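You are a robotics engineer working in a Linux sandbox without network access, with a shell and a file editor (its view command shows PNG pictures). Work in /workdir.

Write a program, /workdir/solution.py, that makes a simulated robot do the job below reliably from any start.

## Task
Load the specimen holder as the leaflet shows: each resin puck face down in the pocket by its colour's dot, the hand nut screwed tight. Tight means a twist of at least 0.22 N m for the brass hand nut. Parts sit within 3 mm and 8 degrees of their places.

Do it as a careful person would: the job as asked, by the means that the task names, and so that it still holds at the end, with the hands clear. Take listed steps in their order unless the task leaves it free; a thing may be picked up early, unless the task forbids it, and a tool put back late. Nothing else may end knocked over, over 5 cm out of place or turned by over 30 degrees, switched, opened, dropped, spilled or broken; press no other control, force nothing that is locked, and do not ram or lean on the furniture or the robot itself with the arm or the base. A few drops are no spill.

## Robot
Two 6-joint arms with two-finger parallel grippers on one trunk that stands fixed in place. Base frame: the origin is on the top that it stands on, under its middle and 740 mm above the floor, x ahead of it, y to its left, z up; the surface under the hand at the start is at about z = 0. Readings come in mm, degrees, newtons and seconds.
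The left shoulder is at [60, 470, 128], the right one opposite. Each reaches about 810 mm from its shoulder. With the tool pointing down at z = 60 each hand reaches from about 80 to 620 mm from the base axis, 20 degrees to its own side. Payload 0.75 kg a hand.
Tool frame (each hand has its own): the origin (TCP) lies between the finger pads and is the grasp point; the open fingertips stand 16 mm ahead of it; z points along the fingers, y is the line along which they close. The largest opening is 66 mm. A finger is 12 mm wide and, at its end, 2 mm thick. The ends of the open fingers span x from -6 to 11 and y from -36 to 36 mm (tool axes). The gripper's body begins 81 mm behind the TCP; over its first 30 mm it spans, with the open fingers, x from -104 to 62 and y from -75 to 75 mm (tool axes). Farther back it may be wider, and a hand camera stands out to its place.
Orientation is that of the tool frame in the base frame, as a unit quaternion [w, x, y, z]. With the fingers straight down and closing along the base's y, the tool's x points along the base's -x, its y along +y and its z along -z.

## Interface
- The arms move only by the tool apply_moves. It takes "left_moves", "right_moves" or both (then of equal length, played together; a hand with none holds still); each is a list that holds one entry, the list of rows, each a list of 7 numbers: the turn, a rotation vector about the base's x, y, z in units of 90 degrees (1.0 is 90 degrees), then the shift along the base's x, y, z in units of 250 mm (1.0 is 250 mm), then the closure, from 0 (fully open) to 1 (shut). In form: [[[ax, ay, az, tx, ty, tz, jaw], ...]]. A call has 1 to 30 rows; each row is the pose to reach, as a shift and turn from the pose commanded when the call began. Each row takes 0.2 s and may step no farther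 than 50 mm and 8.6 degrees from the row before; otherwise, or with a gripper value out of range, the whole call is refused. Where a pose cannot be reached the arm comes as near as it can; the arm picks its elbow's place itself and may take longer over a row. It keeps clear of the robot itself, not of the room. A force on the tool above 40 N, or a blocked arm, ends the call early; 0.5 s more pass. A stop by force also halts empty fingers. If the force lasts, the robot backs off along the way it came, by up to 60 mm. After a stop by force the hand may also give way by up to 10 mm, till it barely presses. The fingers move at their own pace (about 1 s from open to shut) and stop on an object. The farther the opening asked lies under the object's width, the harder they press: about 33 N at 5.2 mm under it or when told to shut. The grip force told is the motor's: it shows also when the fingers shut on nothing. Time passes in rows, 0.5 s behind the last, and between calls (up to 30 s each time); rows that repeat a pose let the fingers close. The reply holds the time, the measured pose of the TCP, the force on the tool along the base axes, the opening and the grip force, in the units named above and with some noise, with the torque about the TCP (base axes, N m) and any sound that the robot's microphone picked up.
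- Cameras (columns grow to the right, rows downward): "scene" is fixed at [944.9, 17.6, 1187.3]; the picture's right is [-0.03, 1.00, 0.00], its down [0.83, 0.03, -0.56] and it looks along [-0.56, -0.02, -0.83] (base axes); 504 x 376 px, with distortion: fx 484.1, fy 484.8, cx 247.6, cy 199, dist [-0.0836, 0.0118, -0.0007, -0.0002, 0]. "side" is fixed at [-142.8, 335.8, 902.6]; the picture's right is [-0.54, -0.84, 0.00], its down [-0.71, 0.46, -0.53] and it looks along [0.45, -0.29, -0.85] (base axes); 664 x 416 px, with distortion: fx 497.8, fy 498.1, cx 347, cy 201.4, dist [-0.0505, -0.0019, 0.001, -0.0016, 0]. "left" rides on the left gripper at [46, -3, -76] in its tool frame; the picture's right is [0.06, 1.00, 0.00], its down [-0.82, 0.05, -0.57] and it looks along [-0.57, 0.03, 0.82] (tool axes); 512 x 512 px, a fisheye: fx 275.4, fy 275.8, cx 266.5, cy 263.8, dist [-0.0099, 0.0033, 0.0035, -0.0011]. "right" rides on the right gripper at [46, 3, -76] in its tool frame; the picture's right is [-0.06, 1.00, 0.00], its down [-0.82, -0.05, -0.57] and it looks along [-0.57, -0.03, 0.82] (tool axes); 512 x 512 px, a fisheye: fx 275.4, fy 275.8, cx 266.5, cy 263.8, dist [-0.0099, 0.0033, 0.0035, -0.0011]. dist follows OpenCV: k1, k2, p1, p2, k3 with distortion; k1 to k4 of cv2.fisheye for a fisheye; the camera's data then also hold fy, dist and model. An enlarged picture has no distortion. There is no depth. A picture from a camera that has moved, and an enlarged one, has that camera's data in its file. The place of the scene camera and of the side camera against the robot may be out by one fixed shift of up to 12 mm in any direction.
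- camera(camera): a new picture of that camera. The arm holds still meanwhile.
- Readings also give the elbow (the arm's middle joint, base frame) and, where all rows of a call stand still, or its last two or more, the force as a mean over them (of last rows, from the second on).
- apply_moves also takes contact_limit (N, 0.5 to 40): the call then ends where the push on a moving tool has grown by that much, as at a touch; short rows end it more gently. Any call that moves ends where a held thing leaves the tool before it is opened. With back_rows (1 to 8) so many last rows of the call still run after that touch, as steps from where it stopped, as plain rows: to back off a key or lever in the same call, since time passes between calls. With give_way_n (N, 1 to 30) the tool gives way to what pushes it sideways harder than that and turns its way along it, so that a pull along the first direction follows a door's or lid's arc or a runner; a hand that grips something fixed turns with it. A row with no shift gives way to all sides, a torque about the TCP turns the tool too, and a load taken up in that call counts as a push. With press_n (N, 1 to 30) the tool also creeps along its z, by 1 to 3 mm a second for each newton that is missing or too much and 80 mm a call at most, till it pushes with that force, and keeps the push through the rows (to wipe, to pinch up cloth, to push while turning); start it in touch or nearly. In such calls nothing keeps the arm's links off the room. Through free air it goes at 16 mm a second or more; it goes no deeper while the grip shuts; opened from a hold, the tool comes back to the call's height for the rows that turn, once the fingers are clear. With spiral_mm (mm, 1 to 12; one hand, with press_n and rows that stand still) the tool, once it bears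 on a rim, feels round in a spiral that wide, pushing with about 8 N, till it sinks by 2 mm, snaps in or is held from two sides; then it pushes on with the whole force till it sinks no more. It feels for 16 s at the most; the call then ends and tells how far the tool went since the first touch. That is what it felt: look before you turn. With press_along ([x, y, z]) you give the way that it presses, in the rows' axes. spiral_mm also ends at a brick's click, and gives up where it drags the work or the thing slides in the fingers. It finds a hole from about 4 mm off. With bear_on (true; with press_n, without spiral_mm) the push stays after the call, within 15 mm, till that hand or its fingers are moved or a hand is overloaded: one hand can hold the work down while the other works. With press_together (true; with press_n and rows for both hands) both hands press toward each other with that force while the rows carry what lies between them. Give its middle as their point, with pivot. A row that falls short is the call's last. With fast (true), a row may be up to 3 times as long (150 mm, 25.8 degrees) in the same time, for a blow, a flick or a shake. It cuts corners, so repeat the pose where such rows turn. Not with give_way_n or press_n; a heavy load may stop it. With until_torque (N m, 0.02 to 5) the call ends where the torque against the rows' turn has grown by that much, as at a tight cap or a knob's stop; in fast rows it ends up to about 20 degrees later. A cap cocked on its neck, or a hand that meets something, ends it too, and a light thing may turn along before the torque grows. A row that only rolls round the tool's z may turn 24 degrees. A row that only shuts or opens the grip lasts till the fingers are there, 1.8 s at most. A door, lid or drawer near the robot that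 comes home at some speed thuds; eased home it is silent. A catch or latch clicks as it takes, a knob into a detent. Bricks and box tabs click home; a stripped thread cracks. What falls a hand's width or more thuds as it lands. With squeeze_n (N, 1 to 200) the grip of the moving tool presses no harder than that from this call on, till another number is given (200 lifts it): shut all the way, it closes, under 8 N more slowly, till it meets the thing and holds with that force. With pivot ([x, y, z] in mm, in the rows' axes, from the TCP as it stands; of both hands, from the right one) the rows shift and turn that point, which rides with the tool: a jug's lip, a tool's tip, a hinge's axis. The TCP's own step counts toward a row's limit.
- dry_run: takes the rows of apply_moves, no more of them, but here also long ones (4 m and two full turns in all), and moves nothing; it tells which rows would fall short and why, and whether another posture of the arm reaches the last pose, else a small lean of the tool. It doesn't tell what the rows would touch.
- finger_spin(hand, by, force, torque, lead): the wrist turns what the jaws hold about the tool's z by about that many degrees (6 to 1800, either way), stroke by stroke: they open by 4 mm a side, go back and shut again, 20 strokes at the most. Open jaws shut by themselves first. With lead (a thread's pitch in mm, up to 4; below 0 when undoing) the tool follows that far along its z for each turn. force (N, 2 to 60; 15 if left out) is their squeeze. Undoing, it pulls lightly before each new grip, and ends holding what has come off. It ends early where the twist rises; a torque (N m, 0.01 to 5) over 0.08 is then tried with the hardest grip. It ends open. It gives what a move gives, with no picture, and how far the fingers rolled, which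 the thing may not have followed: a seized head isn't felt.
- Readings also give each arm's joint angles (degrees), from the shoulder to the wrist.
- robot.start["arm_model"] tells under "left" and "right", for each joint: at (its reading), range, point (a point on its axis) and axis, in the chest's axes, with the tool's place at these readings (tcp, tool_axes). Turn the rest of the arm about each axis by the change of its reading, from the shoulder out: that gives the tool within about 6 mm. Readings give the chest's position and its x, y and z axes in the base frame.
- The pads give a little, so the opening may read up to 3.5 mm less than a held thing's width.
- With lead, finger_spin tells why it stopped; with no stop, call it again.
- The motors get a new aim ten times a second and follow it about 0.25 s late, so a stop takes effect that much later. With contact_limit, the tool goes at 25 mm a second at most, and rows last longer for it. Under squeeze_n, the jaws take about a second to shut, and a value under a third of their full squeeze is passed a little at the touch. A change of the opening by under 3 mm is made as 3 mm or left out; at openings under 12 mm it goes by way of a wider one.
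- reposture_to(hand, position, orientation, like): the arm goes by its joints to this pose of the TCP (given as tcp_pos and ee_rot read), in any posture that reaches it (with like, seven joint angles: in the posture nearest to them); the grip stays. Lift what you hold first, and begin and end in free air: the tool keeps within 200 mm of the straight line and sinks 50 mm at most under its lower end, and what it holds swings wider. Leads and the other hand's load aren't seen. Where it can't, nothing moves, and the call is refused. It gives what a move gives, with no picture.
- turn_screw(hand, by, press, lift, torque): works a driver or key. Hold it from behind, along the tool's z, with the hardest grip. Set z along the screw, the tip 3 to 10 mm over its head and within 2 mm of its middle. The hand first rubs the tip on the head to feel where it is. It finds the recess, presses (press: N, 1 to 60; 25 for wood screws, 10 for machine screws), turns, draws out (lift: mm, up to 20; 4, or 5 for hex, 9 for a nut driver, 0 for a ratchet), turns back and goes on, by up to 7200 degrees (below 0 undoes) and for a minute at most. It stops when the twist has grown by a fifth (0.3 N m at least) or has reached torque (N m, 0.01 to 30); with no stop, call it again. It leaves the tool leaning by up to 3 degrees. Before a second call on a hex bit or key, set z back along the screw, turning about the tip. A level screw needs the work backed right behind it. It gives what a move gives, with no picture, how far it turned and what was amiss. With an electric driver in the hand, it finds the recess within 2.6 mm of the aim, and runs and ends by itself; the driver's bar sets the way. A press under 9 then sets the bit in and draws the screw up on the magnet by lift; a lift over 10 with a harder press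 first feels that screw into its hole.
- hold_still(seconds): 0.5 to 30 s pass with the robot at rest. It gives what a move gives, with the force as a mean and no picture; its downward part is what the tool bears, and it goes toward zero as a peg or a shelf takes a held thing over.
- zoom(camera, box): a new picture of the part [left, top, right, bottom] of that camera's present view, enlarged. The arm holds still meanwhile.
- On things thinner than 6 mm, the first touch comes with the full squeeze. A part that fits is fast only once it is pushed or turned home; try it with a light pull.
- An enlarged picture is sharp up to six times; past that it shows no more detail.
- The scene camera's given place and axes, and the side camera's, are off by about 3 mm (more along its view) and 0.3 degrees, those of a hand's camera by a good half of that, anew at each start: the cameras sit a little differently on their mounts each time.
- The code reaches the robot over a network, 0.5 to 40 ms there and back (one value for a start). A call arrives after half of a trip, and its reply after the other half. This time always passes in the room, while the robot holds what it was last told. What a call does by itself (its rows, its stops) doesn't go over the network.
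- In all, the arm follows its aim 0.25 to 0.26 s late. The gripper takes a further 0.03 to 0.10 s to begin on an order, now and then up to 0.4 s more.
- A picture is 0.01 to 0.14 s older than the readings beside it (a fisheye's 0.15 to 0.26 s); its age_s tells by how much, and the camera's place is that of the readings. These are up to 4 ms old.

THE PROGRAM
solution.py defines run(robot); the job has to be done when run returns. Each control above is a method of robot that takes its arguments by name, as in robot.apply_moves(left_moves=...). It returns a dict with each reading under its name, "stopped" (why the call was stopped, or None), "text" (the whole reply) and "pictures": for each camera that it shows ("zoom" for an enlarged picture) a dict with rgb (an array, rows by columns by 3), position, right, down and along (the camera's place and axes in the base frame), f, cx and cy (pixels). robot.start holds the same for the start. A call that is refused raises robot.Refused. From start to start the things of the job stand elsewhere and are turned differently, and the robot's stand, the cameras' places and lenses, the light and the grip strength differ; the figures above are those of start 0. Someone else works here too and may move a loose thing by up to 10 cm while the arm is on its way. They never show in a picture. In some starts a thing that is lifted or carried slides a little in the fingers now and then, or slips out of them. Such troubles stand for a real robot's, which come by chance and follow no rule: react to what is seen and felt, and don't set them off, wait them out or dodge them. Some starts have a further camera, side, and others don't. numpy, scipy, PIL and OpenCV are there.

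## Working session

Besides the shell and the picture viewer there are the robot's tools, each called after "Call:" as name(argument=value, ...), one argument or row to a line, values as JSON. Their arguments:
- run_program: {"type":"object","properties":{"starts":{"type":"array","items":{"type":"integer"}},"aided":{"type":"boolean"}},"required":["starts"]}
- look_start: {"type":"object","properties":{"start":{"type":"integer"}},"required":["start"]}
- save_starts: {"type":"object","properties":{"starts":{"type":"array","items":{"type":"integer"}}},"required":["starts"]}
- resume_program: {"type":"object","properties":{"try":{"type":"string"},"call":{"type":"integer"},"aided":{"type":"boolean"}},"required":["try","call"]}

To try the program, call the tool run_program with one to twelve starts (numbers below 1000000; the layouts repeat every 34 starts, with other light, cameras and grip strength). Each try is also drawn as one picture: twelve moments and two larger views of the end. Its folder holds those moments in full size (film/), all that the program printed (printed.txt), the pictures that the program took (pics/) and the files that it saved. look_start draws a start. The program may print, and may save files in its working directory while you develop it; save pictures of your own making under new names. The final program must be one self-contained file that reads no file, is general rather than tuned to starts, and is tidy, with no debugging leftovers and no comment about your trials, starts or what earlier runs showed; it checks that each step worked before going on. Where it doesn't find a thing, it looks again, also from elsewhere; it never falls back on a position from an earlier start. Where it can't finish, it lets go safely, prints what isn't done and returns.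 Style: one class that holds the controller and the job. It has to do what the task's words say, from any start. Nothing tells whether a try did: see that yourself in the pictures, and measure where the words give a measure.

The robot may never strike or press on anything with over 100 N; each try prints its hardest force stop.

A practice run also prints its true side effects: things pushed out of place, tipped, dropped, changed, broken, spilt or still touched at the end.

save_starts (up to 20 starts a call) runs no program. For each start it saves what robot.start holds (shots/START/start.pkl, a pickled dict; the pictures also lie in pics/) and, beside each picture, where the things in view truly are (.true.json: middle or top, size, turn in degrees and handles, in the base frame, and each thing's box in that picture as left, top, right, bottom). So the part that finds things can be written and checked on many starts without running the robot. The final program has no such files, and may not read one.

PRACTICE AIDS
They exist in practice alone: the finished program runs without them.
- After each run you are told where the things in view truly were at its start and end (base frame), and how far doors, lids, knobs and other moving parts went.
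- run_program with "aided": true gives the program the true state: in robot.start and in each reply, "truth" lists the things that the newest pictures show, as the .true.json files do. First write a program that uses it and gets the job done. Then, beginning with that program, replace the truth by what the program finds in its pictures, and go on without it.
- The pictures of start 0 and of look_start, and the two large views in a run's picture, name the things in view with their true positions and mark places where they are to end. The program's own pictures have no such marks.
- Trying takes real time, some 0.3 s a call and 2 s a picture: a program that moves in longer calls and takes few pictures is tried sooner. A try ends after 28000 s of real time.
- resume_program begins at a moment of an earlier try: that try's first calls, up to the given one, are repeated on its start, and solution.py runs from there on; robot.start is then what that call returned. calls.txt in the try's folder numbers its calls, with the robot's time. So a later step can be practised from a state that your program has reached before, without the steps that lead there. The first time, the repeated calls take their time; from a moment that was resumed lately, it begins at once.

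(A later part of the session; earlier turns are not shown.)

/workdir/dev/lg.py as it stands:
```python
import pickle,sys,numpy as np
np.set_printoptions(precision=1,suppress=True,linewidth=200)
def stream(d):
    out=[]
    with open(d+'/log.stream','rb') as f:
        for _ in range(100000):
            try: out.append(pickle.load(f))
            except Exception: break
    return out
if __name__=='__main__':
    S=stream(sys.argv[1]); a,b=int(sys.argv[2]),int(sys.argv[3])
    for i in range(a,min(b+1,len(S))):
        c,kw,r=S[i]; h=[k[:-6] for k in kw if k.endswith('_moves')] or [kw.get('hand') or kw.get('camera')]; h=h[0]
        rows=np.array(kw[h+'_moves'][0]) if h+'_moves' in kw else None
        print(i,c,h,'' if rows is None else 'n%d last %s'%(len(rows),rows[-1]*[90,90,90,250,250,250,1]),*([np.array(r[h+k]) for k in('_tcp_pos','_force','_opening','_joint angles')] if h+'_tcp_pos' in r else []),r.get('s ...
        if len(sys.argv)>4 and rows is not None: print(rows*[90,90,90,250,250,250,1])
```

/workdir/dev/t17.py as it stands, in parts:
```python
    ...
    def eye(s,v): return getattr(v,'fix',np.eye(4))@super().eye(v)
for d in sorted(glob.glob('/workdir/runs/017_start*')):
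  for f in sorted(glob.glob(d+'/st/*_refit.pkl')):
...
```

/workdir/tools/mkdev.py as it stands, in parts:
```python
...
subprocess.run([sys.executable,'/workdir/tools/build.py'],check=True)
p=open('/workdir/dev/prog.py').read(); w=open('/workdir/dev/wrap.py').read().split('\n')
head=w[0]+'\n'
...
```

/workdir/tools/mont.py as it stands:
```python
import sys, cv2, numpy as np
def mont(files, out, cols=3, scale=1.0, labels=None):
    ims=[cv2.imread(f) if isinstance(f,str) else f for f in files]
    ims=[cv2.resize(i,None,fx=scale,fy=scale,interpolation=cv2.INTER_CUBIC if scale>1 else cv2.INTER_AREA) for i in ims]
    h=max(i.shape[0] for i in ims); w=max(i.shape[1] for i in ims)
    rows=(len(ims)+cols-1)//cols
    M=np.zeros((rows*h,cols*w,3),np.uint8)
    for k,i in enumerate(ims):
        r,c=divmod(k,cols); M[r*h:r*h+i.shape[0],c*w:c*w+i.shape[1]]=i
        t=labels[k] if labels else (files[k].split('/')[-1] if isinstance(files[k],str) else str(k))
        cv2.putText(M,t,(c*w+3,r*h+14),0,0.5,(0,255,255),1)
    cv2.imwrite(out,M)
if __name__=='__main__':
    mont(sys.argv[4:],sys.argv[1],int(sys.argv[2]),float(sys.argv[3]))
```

```bash
cd /workdir; python3 - <<'E'
import sys,glob,re,collections; sys.path[:0]=['/workdir/dev']
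from lg import *
keys=collections.Counter()
for d in sorted(glob.glob('runs/017_start*')):
    S=stream(d)
    for i,(c,kw,r) in enumerate(S):
        for k in r:
            keys[k]+=1
            if 'reach' in k or 'sound' in k or 'heard' in k: print(d[-7:],i,c,k,'|',r[k])
        for l in r.get('text','').split('\n'):
            if ':' not in l and l.strip(): keys['TXT '+re.sub(r'[\d.]+','#',l)[:80]]+=1
print(keys)
E
for s in 0 1 2 6 7 9 10 11 22 29 32 33; do echo "-- $s"; grep -h "lower (10,)\|lower (9,)\|lower (19,)" runs/017_start$s/dbg.txt | awk '{for(i=1;i<=NF;i++) if($i=="end") printf "%s%s ", $5, $(i+1)}'; echo;  grep -h "roll" runs/017_start$s/dbg.txt | tail -5 | sed 's/.*J6//' | tr '\n' '|'; echo; done
```

```text
start22 909 apply_moves right hand out of reach, approached as far as the arm can | row 1 (row 1: the arm can't take that pose from this posture; short by 0.0 mm and 3.0 degrees)
Counter({'stopped': 9480, 'text': 9480, 'pictures': 9480, 'time': 7982, 'left_tcp_pos': 7982, 'left_ee_rot': 7982, 'left_force': 7982, 'left_wrist_torque': 7982, 'left_opening': 7982, 'left_gripper_force': 7982, 'left_joint angles': 7982, 'left_elbow': 7982, 'right_tcp_pos': 7982, 'right_ee_rot': 7982, 'right_force': 7982, 'right_wrist_torque': 7982, 'right_opening': 7982, 'right_gripper_force': 7982, 'right_joint angles': 7982, 'right_elbow': 7982, 'chest position': 7982, 'chest axes': 7982, "left joints allow a turn about the tool's z of": 4171, "right joints allow a turn about the tool's z of": 3758, 'TXT # times; it has an f, cx and cy of its own': 1027, 'left_mean force': 859, 'right_mean force': 859, 'stops so far': 750, 'taken': 471, 'TXT taken': 471, '2.90 times; it has an f, cx and cy of its own': 40, '2.94 times; it has an f, cx and cy of its own': 35, '2.95 times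; it has an f, cx and cy of its own': 33, '2.92 times; it has an f, cx and cy of its own': 31, '2.93 times; it has an f, cx and cy of its own': 31, '2.97 times; it has an f, cx and cy of its own': 29, '2.89 times; it has an f, cx and cy of its own': 28, '1.22 times; it has an f, cx and cy of its own': 21, '1.77 times; it has an f, cx and cy of its own': 20, '1.90 times; it has an f, cx and cy of its own': 19, '1.89 times; it has an f, cx and cy of its own': 18, '2.87 times; it has an f, cx and cy of its own': 18, '2.96 times; it has an f, cx and cy of its own': 17, '3.00 times; it has an f, cx and cy of its own': 17, '2.86 times; it has an f, cx and cy of its own': 17, '2.88 times; it has an f, cx and cy of its own': 17, '1.23 times; it has an f, cx and cy of its own': 16, '1.19 times; it has an f, cx and cy of its own': 15, '1.14 times; it has an f, cx and cy of its own': 15, '2.91 times; it has an f, cx and cy of its own': 15, '0.43 times; it has an f, cx and cy of its own': 14, '1.91 times; it has an f, cx and cy of its own': 14, '1.78 times; it has an f, cx and cy of its own': 14, '1.18 times; it has an f, cx and cy of its own': 14, '2.98 times; it has an f, cx and cy of its own': 13, '1.20 times; it has an f, cx and cy of its own': 13, 'arm_model': 12, '1.79 times; it has an f, cx and cy of its own': 12, '1.16 times; it has an f, cx and cy of its own': 12, '1.15 times; it has an f, cx and cy of its own': 12, '1.29 times; it has an f, cx and cy of its own': 12, '1.24 times; it has an f, cx and cy of its own': 12, '2.99 times; it has an f, cx and cy of its own': 11, '1.28 times; it has an f, cx and cy of its own': 11, '1.25 times; it has an f, cx and cy of its own': 11, '1.21 times; it has an f, cx and cy of its own': 11, '1.81 times; it has an f, cx and cy of its own':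 10, '2.84 times; it has an f, cx and cy of its own': 10, '1.88 times; it has an f, cx and cy of its own': 9, '1.26 times; it has an f, cx and cy of its own': 9, '1.80 times; it has an f, cx and cy of its own': 9, '1.45 times; it has an f, cx and cy of its own': 9, '1.11 times; it has an f, cx and cy of its own': 8, '1.30 times; it has an f, cx and cy of its own': 7, '1.31 times; it has an f, cx and cy of its own': 7, '3.02 times; it has an f, cx and cy of its own': 7, '2.81 times; it has an f, cx and cy of its own': 7, '1.10 times; it has an f, cx and cy of its own': 7, '1.50 times; it has an f, cx and cy of its own': 6, '1.48 times; it has an f, cx and cy of its own': 6, '1.42 times; it has an f, cx and cy of its own': 6, '1.32 times; it has an f, cx and cy of its own': 6, '1.13 times; it has an f, cx and cy of its own': 6, '1.27 times; it has an f, cx and cy of its own': 6, '1.87 times; it has an f, cx and cy of its own': 6, '1.47 times; it has an f, cx and cy of its own': 6, '1.09 times; it has an f, cx and cy of its own': 6, '2.85 times; it has an f, cx and cy of its own': 6, '1.83 times; it has an f, cx and cy of its own': 5, '3.01 times; it has an f, cx and cy of its own': 5, '1.12 times; it has an f, cx and cy of its own': 5, '1.07 times; it has an f, cx and cy of its own': 5, '1.17 times; it has an f, cx and cy of its own': 5, 'stopped in row 5 (right hand)': 5, '1.08 times; it has an f, cx and cy of its own': 5, '2.83 times; it has an f, cx and cy of its own': 5, '2.82 times; it has an f, cx and cy of its own': 5, '1.41 times; it has an f, cx and cy of its own': 5, '1.82 times; it has an f, cx and cy of its own': 4, '1.37 times; it has an f, cx and cy of its own': 4, '1.46 times; it has an f, cx and cy of its own': 4, 'stopped in row 6 (right hand)': 4, '1.53 times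; it has an f, cx and cy of its own': 4, '1.33 times; it has an f, cx and cy of its own': 4, '1.49 times; it has an f, cx and cy of its own': 4, '1.43 times; it has an f, cx and cy of its own': 4, '1.34 times; it has an f, cx and cy of its own': 4, '2.58 times; it has an f, cx and cy of its own': 4, '1.92 times; it has an f, cx and cy of its own': 4, '1.51 times; it has an f, cx and cy of its own': 4, '1.54 times; it has an f, cx and cy of its own': 3, '2.69 times; it has an f, cx and cy of its own': 3, '1.35 times; it has an f, cx and cy of its own': 3, '1.44 times; it has an f, cx and cy of its own': 3, '0.89 times; it has an f, cx and cy of its own': 3, '3.03 times; it has an f, cx and cy of its own': 3, '0.90 times; it has an f, cx and cy of its own': 3, '2.62 times; it has an f, cx and cy of its own': 3, '2.80 times; it has an f, cx and cy of its own': 3, '1.76 times; it has an f, cx and cy of its own': 3, '1.39 times; it has an f, cx and cy of its own': 3, 'stopped in row 4 (left hand)': 3, '2.67 times; it has an f, cx and cy of its own': 2, '3.68 times; it has an f, cx and cy of its own': 2, '0.88 times; it has an f, cx and cy of its own': 2, '3.06 times; it has an f, cx and cy of its own': 2, '1.55 times; it has an f, cx and cy of its own': 2, '3.26 times; it has an f, cx and cy of its own': 2, '2.79 times; it has an f, cx and cy of its own': 2, '3.14 times; it has an f, cx and cy of its own': 2, '1.06 times; it has an f, cx and cy of its own': 2, '1.38 times; it has an f, cx and cy of its own': 2, '1.40 times; it has an f, cx and cy of its own': 2, '3.10 times; it has an f, cx and cy of its own': 2, '1.75 times; it has an f, cx and cy of its own': 2, '2.61 times; it has an f, cx and cy of its own': 2, '3.75 times; it has an f, cx and cy of its own': 2, '1.05 times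; it has an f, cx and cy of its own': 2, '1.74 times; it has an f, cx and cy of its own': 2, '0.58 times; it has an f, cx and cy of its own': 2, 'stopped in row 7 (right hand)': 2, '1.72 times; it has an f, cx and cy of its own': 2, '2.77 times; it has an f, cx and cy of its own': 2, '1.56 times; it has an f, cx and cy of its own': 2, '3.34 times; it has an f, cx and cy of its own': 1, '3.85 times; it has an f, cx and cy of its own': 1, '3.33 times; it has an f, cx and cy of its own': 1, '2.55 times; it has an f, cx and cy of its own': 1, '2.68 times; it has an f, cx and cy of its own': 1, '3.07 times; it has an f, cx and cy of its own': 1, '1.62 times; it has an f, cx and cy of its own': 1, '3.05 times; it has an f, cx and cy of its own': 1, '3.81 times; it has an f, cx and cy of its own': 1, '3.80 times; it has an f, cx and cy of its own': 1, '0.92 times; it has an f, cx and cy of its own': 1, 'stopped in row 4 (right hand)': 1, '1.59 times; it has an f, cx and cy of its own': 1, '3.15 times; it has an f, cx and cy of its own': 1, '1.69 times; it has an f, cx and cy of its own': 1, '2.53 times; it has an f, cx and cy of its own': 1, '1.71 times; it has an f, cx and cy of its own': 1, '3.38 times; it has an f, cx and cy of its own': 1, 'stopped in row 7 (left hand)': 1, '1.60 times; it has an f, cx and cy of its own': 1, '3.77 times; it has an f, cx and cy of its own': 1, '3.92 times; it has an f, cx and cy of its own': 1, '3.09 times; it has an f, cx and cy of its own': 1, '1.61 times; it has an f, cx and cy of its own': 1, '2.45 times; it has an f, cx and cy of its own': 1, '3.60 times; it has an f, cx and cy of its own': 1, '3.90 times; it has an f, cx and cy of its own': 1, '2.57 times; it has an f, cx and cy of its own': 1, '3.45 times; it has an f, cx and cy of its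 own': 1, '3.11 times; it has an f, cx and cy of its own': 1, '2.49 times; it has an f, cx and cy of its own': 1, 'right hand out of reach, approached as far as the arm can': 1, '0.93 times; it has an f, cx and cy of its own': 1, '2.64 times; it has an f, cx and cy of its own': 1, '2.52 times; it has an f, cx and cy of its own': 1, '2.59 times; it has an f, cx and cy of its own': 1, '1.65 times; it has an f, cx and cy of its own': 1, '4.07 times; it has an f, cx and cy of its own': 1, '0.97 times; it has an f, cx and cy of its own': 1, '0.96 times; it has an f, cx and cy of its own': 1, '0.62 times; it has an f, cx and cy of its own': 1, '3.52 times; it has an f, cx and cy of its own': 1, '0.86 times; it has an f, cx and cy of its own': 1, '2.56 times; it has an f, cx and cy of its own': 1, '3.12 times; it has an f, cx and cy of its own': 1, '3.08 times; it has an f, cx and cy of its own': 1, '2.72 times; it has an f, cx and cy of its own': 1, '2.76 times; it has an f, cx and cy of its own': 1, '0.87 times; it has an f, cx and cy of its own': 1, '1.52 times; it has an f, cx and cy of its own': 1, '4.20 times; it has an f, cx and cy of its own': 1, '1.03 times; it has an f, cx and cy of its own': 1, '4.26 times; it has an f, cx and cy of its own': 1, '3.58 times; it has an f, cx and cy of its own': 1, 'stopped in row 5 (left hand)': 1, '3.04 times; it has an f, cx and cy of its own': 1, '2.54 times; it has an f, cx and cy of its own': 1, '2.63 times; it has an f, cx and cy of its own': 1, '3.41 times; it has an f, cx and cy of its own': 1, '1.73 times; it has an f, cx and cy of its own': 1, '0.94 times; it has an f, cx and cy of its own': 1, '3.13 times; it has an f, cx and cy of its own': 1, '2.66 times; it has an f, cx and cy of its own': 1, '3.61 times; it has an f, cx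 and cy of its own': 1, '3.20 times; it has an f, cx and cy of its own': 1, '1.64 times; it has an f, cx and cy of its own': 1, '2.73 times; it has an f, cx and cy of its own': 1, '3.65 times; it has an f, cx and cy of its own': 1, '3.40 times; it has an f, cx and cy of its own': 1, '1.95 times; it has an f, cx and cy of its own': 1})
-- 0
(10,)0.5 (10,)9.7 (10,)9.1 (10,)11.7 (10,)0.6 (10,)0.7 (10,)0.8 (10,)1.0 (10,)0.1 (9,)0.9 (9,)0.8 (9,)1.0 (19,)9.7 
 135 [311.5 -22.7  77.9] Mz 0.05 34.2 | 135 [310.5 -20.3  77.9] Mz 0.04 34.2 | -92 [311.5 -22.3  78.2] Mz -0.29 34.2 STOP| -92 [311.5 -22.3  78.2] Mz 0.15 34.2 | -91 [311.5 -22.3  78.2] Mz 0.43 34.2 |
-- 1
(10,)0.5 (10,)0.1 (10,)0.5 (10,)0.4 (10,)0.6 (10,)0.9 (9,)0.7 (9,)0.3 (9,)0.5 (19,)9.4 
 134 [304.3 -10.4  76.9] Mz 0.1 34.2 | -107 [303.5  -9.1  76.6] Mz -0.21 34.2 STOP| -107 [303.5  -9.1  76.7] Mz 0.19 34.2 | -105 [303.5  -9.2  76.7] Mz 0.37 34.2 | -102 [303.5  -9.1  76.7] Mz 0.41 34.2 |
-- 2
(10,)0.7 (10,)0.5 (10,)0.9 (10,)0.4 (10,)0.9 (10,)0.3 (9,)0.8 (9,)0.1 (9,)0.3 (19,)9.6 
 -102 [292.8 -52.1  75.1] Mz -0.23 34.2 STOP| -102 [292.7 -52.1  75.1] Mz 0.12 34.2 | -100 [292.7 -52.1  75.1] Mz 0.31 34.2 | -98 [292.7 -52.1  75.1] Mz 0.37 34.2 | -95 [292.7 -52.1  75.1] Mz 0.47 34.2 |
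-- 6
(10,)1.1 (10,)0.7 (10,)0.9 (10,)0.9 (10,)0.6 (10,)0.2 (9,)0.2 (9,)0.8 (9,)0.4 (19,)9.9 
 -103 [310.2 -24.3  75.7] Mz 0.18 34.2 | -101 [310.1 -24.2  75.7] Mz 0.34 34.2 | -98 [310.1 -24.2  75.6] Mz 0.38 34.2 | -95 [310.1 -24.2  75.6] Mz 0.38 34.2 | -93 [310.1 -24.2  75.6] Mz 0.49 34.2 |
-- 7
(10,)0.5 (10,)0.5 (10,)0.7 (10,)0.2 (10,)0.7 (10,)1.8 (9,)6.4 (9,)0.5 (9,)0.6 (9,)0.5 (19,)10.2 
 135 [314.6  -6.7  74.4] Mz 0.02 34.2 | -86 [315.1  -7.3  75.5] Mz -0.25 34.2 STOP| -86 [315.1  -7.3  75.5] Mz 0.22 34.2 | -84 [315.1  -7.3  75.5] Mz 0.38 34.2 | -82 [315.1  -7.3  75.5] Mz 0.42 34.2 |
-- 9
(10,)0.8 (10,)-0.0 (10,)0.7 (10,)0.7 (10,)0.8 (10,)-0.0 (9,)0.9 (9,)0.2 (9,)0.0 (19,)9.9 
 135 [249.3   0.6  76.4] Mz 0.01 34.3 | 134 [250.3   0.3  76.9] Mz 0.14 34.3 | -110 [247.8  -0.8  77.4] Mz -0.18 34.3 STOP| -110 [247.8  -0.7  77.4] Mz 0.31 34.3 | -108 [247.5  -1.   77.4] Mz 0.42 34.3 |
-- 10
(10,)0.5 (10,)0.6 (10,)1.0 (10,)0.8 (10,)0.4 (10,)0.2 (9,)7.0 (9,)0.2 (9,)1.1 (9,)1.7 (19,)9.0 
 134 [315.4 -52.8  77.3] Mz 0.08 34.3 | 134 [315.4 -53.3  76.9] Mz 0.06 34.3 | -88 [316.2 -53.8  77.1] Mz -0.1 34.3 STOP| -88 [316.3 -53.8  77. ] Mz 0.35 34.3 | -86 [316.3 -53.8  77. ] Mz 0.41 34.3 |
-- 11
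(10,)0.0 (10,)0.5 (10,)0.3 (10,)0.2 (10,)0.7 (10,)0.5 (9,)0.6 (9,)0.5 (9,)0.2 (19,)8.9 
 134 [301.9 -19.9  78.8] Mz 0.12 34.2 | -99 [301.8 -20.8  76.9] Mz -0.21 34.4 STOP| -99 [301.8 -20.9  76.9] Mz 0.21 34.2 | -97 [301.8 -20.9  77. ] Mz 0.37 34.2 | -94 [301.8 -20.8  77. ] Mz 0.42 34.2 |
-- 22
(10,)0.9 (10,)1.0 (10,)0.5 (10,)0.5 (10,)1.0 (10,)1.8 (9,)0.3 (9,)1.1 (9,)0.6 (19,)20.4 (19,)9.8 
 -93 [316.4 -18.6  76.1] Mz -0.24 34.4 STOP| -94 [316.4 -18.6  76.1] Mz 0.13 34.4 | -92 [316.4 -18.6  76.1] Mz 0.33 34.4 | -89 [316.3 -18.5  76.1] Mz 0.38 34.4 | -86 [316.4 -18.5  76. ] Mz 0.46 34.4 |
-- 29
(10,)0.7 (10,)0.4 (10,)9.7 (10,)1.0 (10,)0.3 (10,)0.7 (10,)1.0 (9,)5.6 (9,)0.5 (9,)0.4 (9,)0.8 (19,)9.4 
 -95 [304.9 -13.4  73.5] Mz -0.31 34.3 STOP| -95 [304.9 -13.4  73.5] Mz 0.22 34.3 | -93 [304.8 -13.4  73.5] Mz 0.36 34.3 | -90 [304.7 -13.3  73.6] Mz 0.37 34.3 | -87 [304.7 -13.3  73.5] Mz 0.44 34.3 |
-- 32
(10,)1.5 (10,)0.2 (10,)0.7 (10,)0.6 (10,)0.9 

-- 33
(10,)0.8 (10,)0.7 (10,)8.0 (10,)0.4 (10,)0.1 (10,)0.9 (10,)1.0 (9,)-0.2 (9,)-0.2 (9,)0.4 (19,)9.9 
 134 [270.3  -9.9  77.4] Mz 0.1 34.2 | -103 [270.6 -10.7  77.8] Mz -0.23 34.5 STOP| -103 [270.6 -10.7  77.9] Mz 0.18 34.2 | -101 [270.6 -10.7  77.8] Mz 0.35 34.2 | -98 [270.6 -10.7  77.8] Mz 0.42 34.2 |
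```

```bash
cd /workdir; awk '/work_on green/{p=1} p' runs/017_start32/dbg.txt | cut -c1-170 | head -70; grep "green" runs/017_start32/dbg.txt | head -3; grep -A14 "work_on yellow" runs/017_start0/dbg.txt | cut -c1-150 | head -50
```

```text
[89 t172 cpu60] == work_on green puck
[96 t189 cpu61] find green puck n3 m0.83 q0.83 [ 0.4 -0.6  1.5] T180 face 1.9
[96 t189 cpu64] plan left rest [201.5 -74.3  24. ] cost 72.6 (1.2 70.8) lean 35(-35) 55(+55) open 48.0 37.0
[98 t195 cpu64] refit green puck q0.98 sh1.00 [ 0.6 -0.2 -0.2] [ 0.3  0.  -0. ] T179.7
[110 t205 cpu64] lower () {'entry': 15} n11 end 0.8 [-0.1 -0.5 -0.8  0.1  0.4 -0.1]
[111 t207 cpu64] shut 28.5 23.0
[131 t230 cpu64] lower () {'entry': 18, 'guided': True} n17 end 2.0 [-0.6  0.9 -2.   0.3  0.1 -0.3]
[133 t233 cpu64] == work_on green puck
[141 t257 cpu65] find green puck n3 m0.91 q0.91 [-2.2 -3.3  0.1] T180 face 1.6
[141 t257 cpu70] plan right rest [ 438.5 -465.7   24. ] cost 70.3 (1.2 68.5) lean 35(-35) 55(+55) open 48.0 48.0
[143 t267 cpu70] refit green puck q0.80 sh1.00 [-0.4 -0.2 -0.1] [-0.  0.  0.] T179.7
[154 t276 cpu70] lower () {'entry': 15} n10 end 0.9 [ 0.4  0.2 -0.9 -0.1 -0.  -0. ]
[155 t278 cpu70] shut 28.9 23.0
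[171 t296 cpu70] lower () {'entry': 18, 'guided': True} n14 end 1.6 [-0.5  0.1 -1.6  0.  -0.4 -0. ]
[173 t300 cpu70] == work_on black puck
[179 t313 cpu71] find black puck n2 m0.88 q0.88 [ 0.8 -0.4  0.2] T0 face 1.1
[179 t313 cpu71] plan left final cost 0.8 (0.0 0.4) lean 5(+5) 5(+5) open 48.0 48.0
[181 t317 cpu72] refit black puck q0.79 sh1.00 [-0.1  0.4  0.3] [ 0.  0. -0.] T0.3
[193 t327 cpu72] lower () {'entry': 15} n11 end 0.6 [-0.1 -0.3 -0.6  0.2  0.   0.2]
[194 t329 cpu72] shut 28.5 23.3
[197 t334 cpu72] track disc True q0.75 sh0.57 [-0.2  0.8  0.   0.  -0.1 -0.3]
[197 t334 cpu72] refit black puck q0.78 sh0.55 [-0.9 -0.1 -0.2] [ 0.1 -0.5  0. ] T0.2
[205 t342 cpu72] lower () {} n8 end -1.6 [ 0.9 -0.7  1.6 -0.7 -0.4  0.1]
[206 t342 cpu72] track disc True q0.68 sh0.33 [ 0.1 -1.  -1.3 -0.1 -0.1  0. ]
[206 t342 cpu72] refit black puck q0.81 sh0.56 [0.2 0.2 0.4] [0.1 0.2 0. ] T1.0
[218 t351 cpu72] lower (10,) {'guided': True} n13 end 1.5 [-0.4  0.7 -1.6  0.3  0.2  0.2]
[222 t355 cpu72] track disc True q0.63 sh0.54 [-0.3  1.2  0.7  0.1  0.1  0.2]
[222 t355 cpu72] refit black puck q0.72 sh0.83 [ 0.4 -0.   0.7] [0.6 0.4 0. ] T0.8
[222 t355 cpu72] in place black puck 0.7
[222 t355 cpu72] == work_on yellow puck
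[226 t363 cpu73] find yellow puck n2 m0.92 q0.92 [ 0.8 -0.1  0.7] T1 face 1.1
[226 t363 cpu74] plan left final cost 2.4 (0.2 1.3) lean 16(+16) 15(+15) open 48.0 37.0
[228 t368 cpu74] refit yellow puck q0.90 sh1.00 [0.2 0.4 0.2] [0.2 0.  0. ] T0.5
[240 t378 cpu74] lower () {'entry': 15} n11 end 0.9 [ 0.2 -0.7 -0.9  0.  -0.2  0. ]
[241 t380 cpu74] shut 28.5 22.9
[244 t385 cpu74] track disc True q0.72 sh0.54 [-0.2 -0.4  0.5 -0.1  0.  -0.3]
[244 t385 cpu74] refit yellow puck q0.94 sh0.54 [-0.9 -0.6 -0.4] [-0.2 -0.3  0. ] T0.4
[251 t392 cpu74] lower () {} n7 end -1.0 [-0.3 -0.7  1.  -0.3 -0.1 -0.3]
[252 t392 cpu75] track disc True q0.66 sh0.30 [ 0.3 -0.6 -0.2 -0.  -0.   0.1]
[252 t392 cpu75] refit yellow puck q0.95 sh0.55 [-0.2 -0.  -0.1] [ 0.1  0.3 -0. ] T0.5
[260 t398 cpu75] lower (10,) {'guided': True} n9 end 0.2 [-0.2  0.3 -0.2 -0.1 -0.2 -0.3]
[264 t402 cpu75] track disc True q0.65 sh0.50 [0.3 0.1 0.3 0.1 0.1 0.2]
[264 t402 cpu75] refit yellow puck q0.83 sh0.83 [ 0.3 -0.   0.2] [ 0.2  0.3 -0. ] T0.5
[264 t402 cpu75] in place yellow puck 0.2
[264 t402 cpu75] == work_on red puck
[270 t417 cpu75] find red puck n2 m0.94 q0.94 [-1.2  0.6  0.8] T0 face 1.0
[270 t417 cpu76] plan right final cost 0.6 (0.0 0.2) lean 0(+0) 0(+0) open 48.0 48.0
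[272 t421 cpu76] refit red puck q0.83 sh1.00 [0.8 0.4 0.2] [-0. -0. -0.] T0.3
[284 t431 cpu76] lower () {'entry': 15} n11 end 0.2 [-0.1 -0.1 -0.2  0.1 -0.1  0. ]
[285 t433 cpu76] shut 28.5 22.4
[288 t438 cpu76] track disc True q0.77 sh0.46 [ 0.3  0.2 -0.1 -0.1 -0.  -0.5]
[288 t438 cpu76] refit red puck q0.90 sh0.52 [-0.3 -0.2  0.1] [-0.  -0.2 -0. ] T0.2
[294 t445 cpu76] lower () {} n6 end -0.3 [ 0.   0.6  0.3  0.6 -0.1 -0.2]
[295 t445 cpu76] track disc True q0.72 sh0.36 [-0.2 -0.1  0.1 -0.   0.   0.1]
[295 t445 cpu76] refit red puck q0.85 sh0.53 [-0.   0.2  0.2] [-0.   0.1  0. ] T0.6
[303 t450 cpu76] lower (10,) {'guided': True} n9 end 0.7 [ 0.   0.4 -0.7  0.2 -0.2 -0.2]
[307 t456 cpu76] track disc True q0.71 sh0.49 [-0.3 -0.2 -0.1  0.  -0.   0. ]
[307 t456 cpu76] refit red puck q0.62 sh0.86 [-0.4 -0.7  2.6] [-2.1  3.   0. ] T3.6
[307 t456 cpu77] in place red puck 2.6
[307 t456 cpu77] == work_on blue puck
[311 t464 cpu77] find blue puck n2 m0.92 q0.92 [-1.3  0.2  1.3] T0 face 1.0
[311 t464 cpu77] plan right final cost 1.3 (0.1 0.6) lean 10(+10) 10(+10) open 48.0 48.0
[313 t468 cpu78] refit blue puck q0.84 sh1.00 [0.7 0.3 0.2] [-0.  -0.1 -0. ] T0.3
[325 t478 cpu78] lower () {'entry': 15} n11 end 0.5 [-0.2  0.2 -0.5 -0.1  0.  -0.4]
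[326 t480 cpu78] shut 28.5 22.9
[329 t485 cpu78] track disc True q0.78 sh0.50 [ 0.3  0.3  0.4  0.   0.  -0.3]
[329 t485 cpu78] refit blue puck q0.83 sh0.52 [-0.3  0.5 -0.2] [ 0.1  0.1 -0. ] T0.3
[333 t490 cpu78] lower () {} n4 end 0.4 [ 0.3  0.7 -0.4  0.4 -0.2  0.3]
[334 t490 cpu78] track disc True q0.73 sh0.32 [ 0.3  0.1 -0.   0.  -0.   0.1]
[334 t490 cpu78] refit blue puck q0.93 sh0.53 [-0.1 -0.4 -0.1] [-0.2  0.1 -0. ] T0.5
[37 t68 cpu25] find green puck n16 m0.86 q0.86 [147.3 326.5  10.5] T179 face 3.1
[89 t172 cpu60] == work_on green puck
[96 t189 cpu61] find green puck n3 m0.83 q0.83 [ 0.4 -0.6  1.5] T180 face 1.9
[236 t420 cpu88] == work_on yellow puck
[243 t436 cpu89] find yellow puck n3 m0.88 q0.88 [ 0.1 -1.   0. ] T180 face 1.7
[243 t436 cpu94] plan left rest [248.1 148.1  42. ] cost 74.0 (1.4 71.7) lean 35(-35) 55(+55) open 48.0 41.0
[245 t445 cpu95] refit yellow puck q0.85 sh1.00 [ 0.4  0.6 -0.2] [-0. -0.  0.] T179.9
[257 t456 cpu95] lower () {'entry': 15} n11 end 0.0 [-0.1 -0.1 -0.  -0.4  0.2  0.2]
[258 t457 cpu95] shut 28.5 32.6
[275 t479 cpu95] lower () {'entry': 18, 'guided': True} n14 end 2.1 [-0.6  1.7 -2.2  0.3 -0.2 -0.4]
[277 t482 cpu95] == work_on yellow puck
[285 t499 cpu96] find yellow puck n3 m0.90 q0.90 [-1.2 -0.3  0.4] T90 face 0.3
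[285 t499 cpu99] plan left rest [242.7 142.7  48.6] cost 11.4 (0.6 10.8) lean 10(-10) 56(+56) open 48.0 48.0
[287 t508 cpu99] refit yellow puck q0.81 sh1.00 [ 0.  -0.1  0.2] [ 0.1 -0.2  0. ] T90.1
[299 t519 cpu99] lower () {'entry': 15} n11 end 0.7 [ 0.1  0.1 -0.7 -0.2  0.1 -0. ]
[300 t520 cpu99] shut 28.2 33.3
[315 t538 cpu100] lower () {'entry': 18, 'guided': True} n13 end 2.8 [-1.1  0.9 -3.3  0.2 -0.2 -0.6]
[317 t541 cpu100] == work_on green puck
[322 t550 cpu100] find green puck n2 m0.86 q0.86 [-0.2 -0.7 -0. ] T0 face 1.1
[322 t550 cpu101] plan left final cost 1.1 (0.1 0.6) lean 5(+5) 5(+5) open 48.0 37.0
[325 t558 cpu101] refit green puck q0.80 sh1.00 [0.8 0.2 0.5] [-0.2 -0.  -0. ] T0.1
[337 t569 cpu101] lower () {'entry': 15} n11 end 0.8 [ 0.2 -0.1 -0.8 -0.3  0.1 -0.2]
[338 t570 cpu101] shut 28.2 33.1
[341 t577 cpu101] track disc True q0.70 sh0.55 [ 0.4  0.5 -0.   0.  -0.1 -0.3]
[341 t577 cpu101] refit green puck q0.83 sh0.52 [-0.4 -0.3  0.1] [-0.2 -0.3 -0. ] T0.2
--
[594 t849 cpu110] == work_on yellow puck
[601 t868 cpu112] find yellow puck n3 m0.92 q0.92 [ 3.3  3.  -5.8] T0 face 1.6
[601 t868 cpu113] plan left final cost 2.2 (0.2 1.1) lean 15(+15) 15(+15) open 48.0 37.0
[604 t878 cpu113] refit yellow puck q0.89 sh1.00 [0.3 0.2 0.5] [-0.1 -0.1  0. ] T0.2
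[616 t888 cpu113] lower () {'entry': 15} n11 end 0.3 [-0.1 -0.4 -0.3 -0.4  0.1 -0.1]
[617 t890 cpu113] shut 28.2 33.2
[620 t895 cpu113] track disc True q0.72 sh0.42 [ 1.1 -0.1 -0.1 -0.  -0.   1.2]
[620 t895 cpu113] refit yellow puck q0.92 sh0.53 [-0.5 -0.5 -0.3] [-0.3 -0.1  0. ] T0.5
[628 t903 cpu113] lower () {} n8 end 0.2 [-0.7  0.6 -0.2 -0.3 -0.1 -0. ]
[629 t903 cpu113] track disc True q0.69 sh0.26 [0.2 0.  0.1 0.  0.  0.2]
[629 t903 cpu113] refit yellow puck q0.97 sh0.53 [-0.   0.   0.1] [0.1 0.2 0. ] T0.5
[637 t910 cpu113] lower (10,) {'guided': True} n9 end 0.1 [ 0.5 -0.3 -0.1 -0.  -0.2  0.2]
[641 t914 cpu114] track disc True q0.76 sh0.38 [-0.5 -0.1 -0.1 -0.   0.   0.2]
[641 t914 cpu114] refit yellow puck q0.79 sh0.83 [-0.3 -0.  -0.1] [ 0.3 -0.1 -0. ] T0.3
[641 t914 cpu114] in place yellow puck -0.1
```

```bash
cd /workdir; python3 dev/lg.py runs/017_start32 109 134 | cut -c1-170; awk '/work_on green/{n++} n>=3' runs/017_start32/dbg.txt | cut -c1-170 | head -60; ls runs/017_start32/film runs/017_start32/ov | tr '\n' ' '
```

```text
109 apply_moves left n1 last [ 0.  -0.   0.  -0.3  0.1 -4.5  0.3] [149.7 312.5  16.4] [ 1.  -1.8  3.1] 47.9 [ 67.9   7.7   0.  133.5  -7.2  71.7  -6.6] 
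110 apply_moves left n1 last [ 0.   0.   0.  -0.2 -0.1 -1.8  0.3] [149.4 312.9  14.8] [ 0.5 -1.   2.3] 47.9 [ 67.9   8.    0.  133.7  -7.2  71.2  -6.4] 
111 apply_moves left n3 last [ 0.  0.  0. -0.  0.  0.  1.] [149.4 313.   13.7] [ 0.1 -0.6  0.5] 28.5 [ 67.9   8.1   0.  133.8  -7.2  71.   -6.4] 
112 apply_moves left n8 last [-1.6 -0.3  0.   2.  -6.1 49.6  1. ] [148.6 311.5  58.8] [ 0.2 -0.4 -4.6] 28.5 [ 68.    0.9   0.  131.2  -6.7  80.6  -7.5] 
113 apply_moves left n17 last [ -21.4  -10.6   81.6   18.  -227.2    7.6    1. ] [167.3  86.8  65.5] [-1.4  4.9  0. ] 28.5 [ 67.5  13.1   0.  106.4  16.   59.2  61. ] 
114 apply_moves left n16 last [  -9.1   25.9   66.8   37.4 -161.1   -1.3    1. ] [205.1 -76.1  61.7] [-2.3  6.2  1.3] 28.5 [ 67.5  30.5   0.   85.6  34.9  41.4 117.6] 
115 apply_moves left n5 last [  0.8   0.1  -0.3  -1.7   4.4 -16.9   1. ] [203.6 -75.5  49.4] [ 0.5 -0.1  2.1] 28.5 [ 67.6  31.4   0.   86.4  35.7  40.1 116.3] 
116 apply_moves left n1 last [-0.  -0.   0.   0.4 -0.5 -3.   1. ] [203.3 -75.5  45.4] [-0.2  0.1  1.9] 28.5 [ 67.6  31.9   0.   86.4  35.9  39.9 116.1] 
117 apply_moves left n1 last [-0.1 -0.1  0.1  0.6 -0.5 -3.   1. ] [203.5 -75.5  41.6] [-0.7  2.1  1.3] 28.5 [ 67.6  32.3   0.   86.4  36.1  39.7 115.8] 
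118 apply_moves left n1 last [-0.2 -0.1  0.1  0.5 -0.5 -1.   1. ] [204.3 -76.9  40.9] [ 0.7 -1.5  1.2] 28.5 [ 67.6  32.3   0.   86.7  36.9  38.6 115. ] 
119 apply_moves left n1 last [ 0.  -0.   0.   0.1  0.3 -3.   1. ] [204.6 -77.6  39.5] [ 0.7 -0.8  2. ] 28.5 [ 67.6  32.5   0.   86.8  37.2  38.4 114.6] 
120 apply_moves left n1 last [ 0.  -0.   0.  -0.1  0.7 -1.   1. ] [204.4 -77.3  38.7] [ 1.4 -1.1  1.5] 28.5 [ 67.6  32.5   0.   86.9  37.3  38.2 114.5] 
121 apply_moves left n1 last [ 0.  -0.   0.   0.   0.6 -1.   1. ] [204.2 -76.2  36.9] [ 0.5 -1.6  1.7] 28.5 [ 67.6  32.5   0.   87.2  37.6  38.1 114.1] 
122 apply_moves left n1 last [ 0.  -0.   0.   0.1  0.  -3.   1. ] [204.  -76.2  34.5] [ 1.2 -0.7  1.7] 28.5 [ 67.6  32.7   0.   87.5  38.   37.6 113.5] 
123 apply_moves left n1 last [ 0.  -0.   0.   0.3  0.1 -3.   1. ] [204.9 -76.1  31.3] [ 0.7 -1.7  1.6] 28.5 [ 67.5  33.    0.   87.7  38.5  37.3 112.9] 
124 apply_moves left n1 last [ 0.  -0.   0.   0.1  0.  -5.   1. ] [204.5 -75.1  27.1] [ 0.3 -2.2  3. ] 28.5 [ 67.5  33.3   0.   88.1  39.1  36.7 112.2] 
125 apply_moves left n1 last [ 0.  -0.   0.   0.1  0.  -5.1  1. ] [204.9 -75.1  21.6] [ 1.  -1.4  1.1] 28.5 [ 67.5  33.9   0.   88.2  39.6  36.2 111.5] 
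126 apply_moves left n1 last [ 0.  -0.   0.   0.1  0.  -3.9  1. ] [204.8 -75.2  17.8] [ 0.6 -1.1  1.9] 28.5 [ 67.5  34.3   0.   88.3  40.1  35.8 111. ] 
127 apply_moves left n1 last [ 0.  -0.   0.   0.   0.  -1.7  1. ] [204.8 -75.6  17.7] [ 0.6 -0.2  3.9] 28.5 [ 67.5  34.3   0.   88.4  40.3  35.6 110.7] 
128 apply_moves left n1 last [ 0.  -0.  -0.   0.   0.  -1.6  1. ] [205.3 -76.1  17.6] [-0.8  1.2  6.5] 28.5 [ 67.4  34.4   0.   88.4  40.7  35.5 110.3] 
129 apply_moves left n1 last [ 0.2 -0.  -0.  -0.  -0.  -1.6  1. ] [205.4 -76.6  17.5] [-1.8  4.5  9.1] 28.5 [ 67.5  34.4   0.   88.3  40.3  35.3 110.7] 
130 apply_moves left n1 last [ 0.1  0.  -0.   0.  -0.  -1.5  1. ] [205.3 -76.8  17.7] [-1.5  6.9 10. ] 28.5 [ 67.5  34.4   0.   88.3  40.3  35.3 110.8] 
131 apply_moves left n2 last [-0.   0.  -0.  -0.1 -0.1  6.1  1. ] [205.2 -76.7  17.8] [-0.9 -1.1  5.3] 28.5 [ 67.6  34.4   0.   88.2  39.9  35.4 111.2] 
132 apply_moves left n3 last [-0.   0.   0.   0.  -0.   0.   0.4] [204.7 -74.8  16.6] [-0.7  2.6  0.8] 36.5 [ 67.6  34.4   0.   88.2  39.3  35.8 111.7] 
133 apply_moves left n8 last [-1.8 -0.8 -0.2 -0.6 -3.3 64.5  0.4] [203.8 -74.7  60.3] [ 0.1 -0.1 -3.9] 36.5 [ 67.7  30.3   0.   85.9  34.2  41.2 118.2] 
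134 apply_moves left n27 last [ 25.7 -32.8 -67.4  66.6 518.7 166.9   0.4] [274.3 436.6 250.5] [ 3.6 -1.   1. ] 36.5 [  8.7 -27.9   0.  112.3   0.2  93.8   9.9] 
[398 t565 cpu81] == work_on green puck
[404 t582 cpu82] find green puck n3 m0.92 q0.92 [ 0.1 -0.1  0.5] T180 face 1.5
[404 t582 cpu86] plan right rest [ 437.5 -464.4   24.5] cost 67.9 (1.5 65.8) lean 40(-40) 50(+50) open 48.0 48.0
[406 t590 cpu86] refit green puck q0.81 sh1.00 [ 0.   0.2 -0.2] [-0.1 -0.   0. ] T179.8
[418 t600 cpu86] lower () {'entry': 15} n11 end 0.2 [ 0.1 -0.1 -0.2  0.  -0.2 -0.1]
[419 t601 cpu86] shut 28.5 23.4
[435 t616 cpu86] lower () {'entry': 18, 'guided': True} n14 end 1.8 [ 0.5  0.  -1.9  0.1 -0.2 -0.2]
[437 t620 cpu86] == work_on green puck
[444 t634 cpu87] find green puck n3 m0.90 q0.90 [-0.3 -0.4  0.2] T180 face 1.5
[444 t634 cpu91] plan right rest [ 449.5 -460.    20.1] cost 67.9 (2.8 64.5) lean 50(+50) 40(-40) open 48.0 48.0
[446 t643 cpu91] refit green puck q0.92 sh1.00 [-1.   0.8 -0.1] [-0.1  0.  -0. ] T179.9
[459 t654 cpu91] lower () {'entry': 15} n12 end 0.4 [-0.   0.6 -0.4 -0.2 -0.2 -0. ]
[460 t656 cpu91] shut 28.5 22.9
[461 t658 cpu91] SETBACK green puck the hand cannot set it down
[462 t660 cpu91] == work_on green puck
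[462 t660 cpu91] SETBACK green puck the hand cannot bring it over its place
[462 t660 cpu91] SETBACK in recover the hand cannot set it down
[462 t660 cpu91] == work_on green puck
[462 t660 cpu91] SETBACK green puck the hand cannot bring it over its place
[462 t660 cpu91] SETBACK in recover the hand cannot set it down
[462 t660 cpu91] == work_on green puck
[462 t660 cpu91] SETBACK green puck the hand cannot bring it over its place
[462 t660 cpu91] SETBACK in recover the hand cannot set it down
[462 t660 cpu91] == work_on green puck
[462 t660 cpu91] SETBACK green puck the hand cannot bring it over its place
[462 t660 cpu91] SETBACK in recover the hand cannot set it down
[462 t660 cpu91] == work_on green puck
[462 t660 cpu91] SETBACK green puck the hand cannot bring it over its place
[462 t660 cpu91] SETBACK in recover the hand cannot set it down
[462 t660 cpu91] == work_on green puck
[462 t660 cpu91] SETBACK green puck the hand cannot bring it over its place
[462 t660 cpu91] SETBACK in recover the hand cannot set it down
[462 t660 cpu91] END ['green puck', 'first pin', 'second pin', 'third pin', 'plate', 'nut']
runs/017_start32/film: 00_0s.png 01_25s.png 02_54s.png 03_110s.png 04_140s.png 05_176s.png 06_225s.png 07_285s.png 08_352s.png 09_435s.png 10_541s.png 11_660s.png  runs/017_start32/ov: 0039_disc_track.jpg 0041_disc_track.jpg 0044_disc_refit.jpg 0061_disc_refit.jpg 0064_disc_refit.jpg 0089_disc_refit.jpg 0091_greenpuck_exam.jpg 0093_greenpuck_exam.jpg 0096_greenpuck_exam.jpg 0136_greenpuck_exam.jpg 0138_greenpuck_exam.jpg 0141_greenpuck_exam.jpg 0177_blackpuck_exam.jpg 0179_blackpuck_exam.jpg 0222_disc_track.jpg 0224_yellowpuck_exam.jpg 0226_yellowpuck_exam.jpg 0264_disc_track.jpg 0268_redpuck_exam.jpg 0270_redpuck_exam.jpg 0307_redpuck_refit.jpg 0309_bluepuck_exam.jpg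 0311_bluepuck_exam.jpg 0348_whitepuck_exam.jpg 0350_whitepuck_exam.jpg 0396_redpuck_exam.jpg 0398_redpuck_exam.jpg 0400_greenpuck_exam.jpg 0402_greenpuck_exam.jpg 0404_greenpuck_exam.jpg 0440_greenpuck_exam.jpg 0442_greenpuck_exam.jpg 0444_greenpuck_exam.jpg 
```

```bash
cd /workdir/runs/017_start32; python3 ../../tools/mont.py /tmp/m.png 3 0.8 ov/0091_greenpuck_exam.jpg ov/0136_greenpuck_exam.jpg ov/0138_greenpuck_exam.jpg ov/0400_greenpuck_exam.jpg film/06_225s.png film/07_285s.png; ls ../../shots/32/pics
```

```text
000_left.json
000_left.png
000_left.true.json
000_right.json
000_right.png
000_right.true.json
000_scene.json
000_scene.png
000_scene.true.json
000_side.json
000_side.png
000_side.true.json
```

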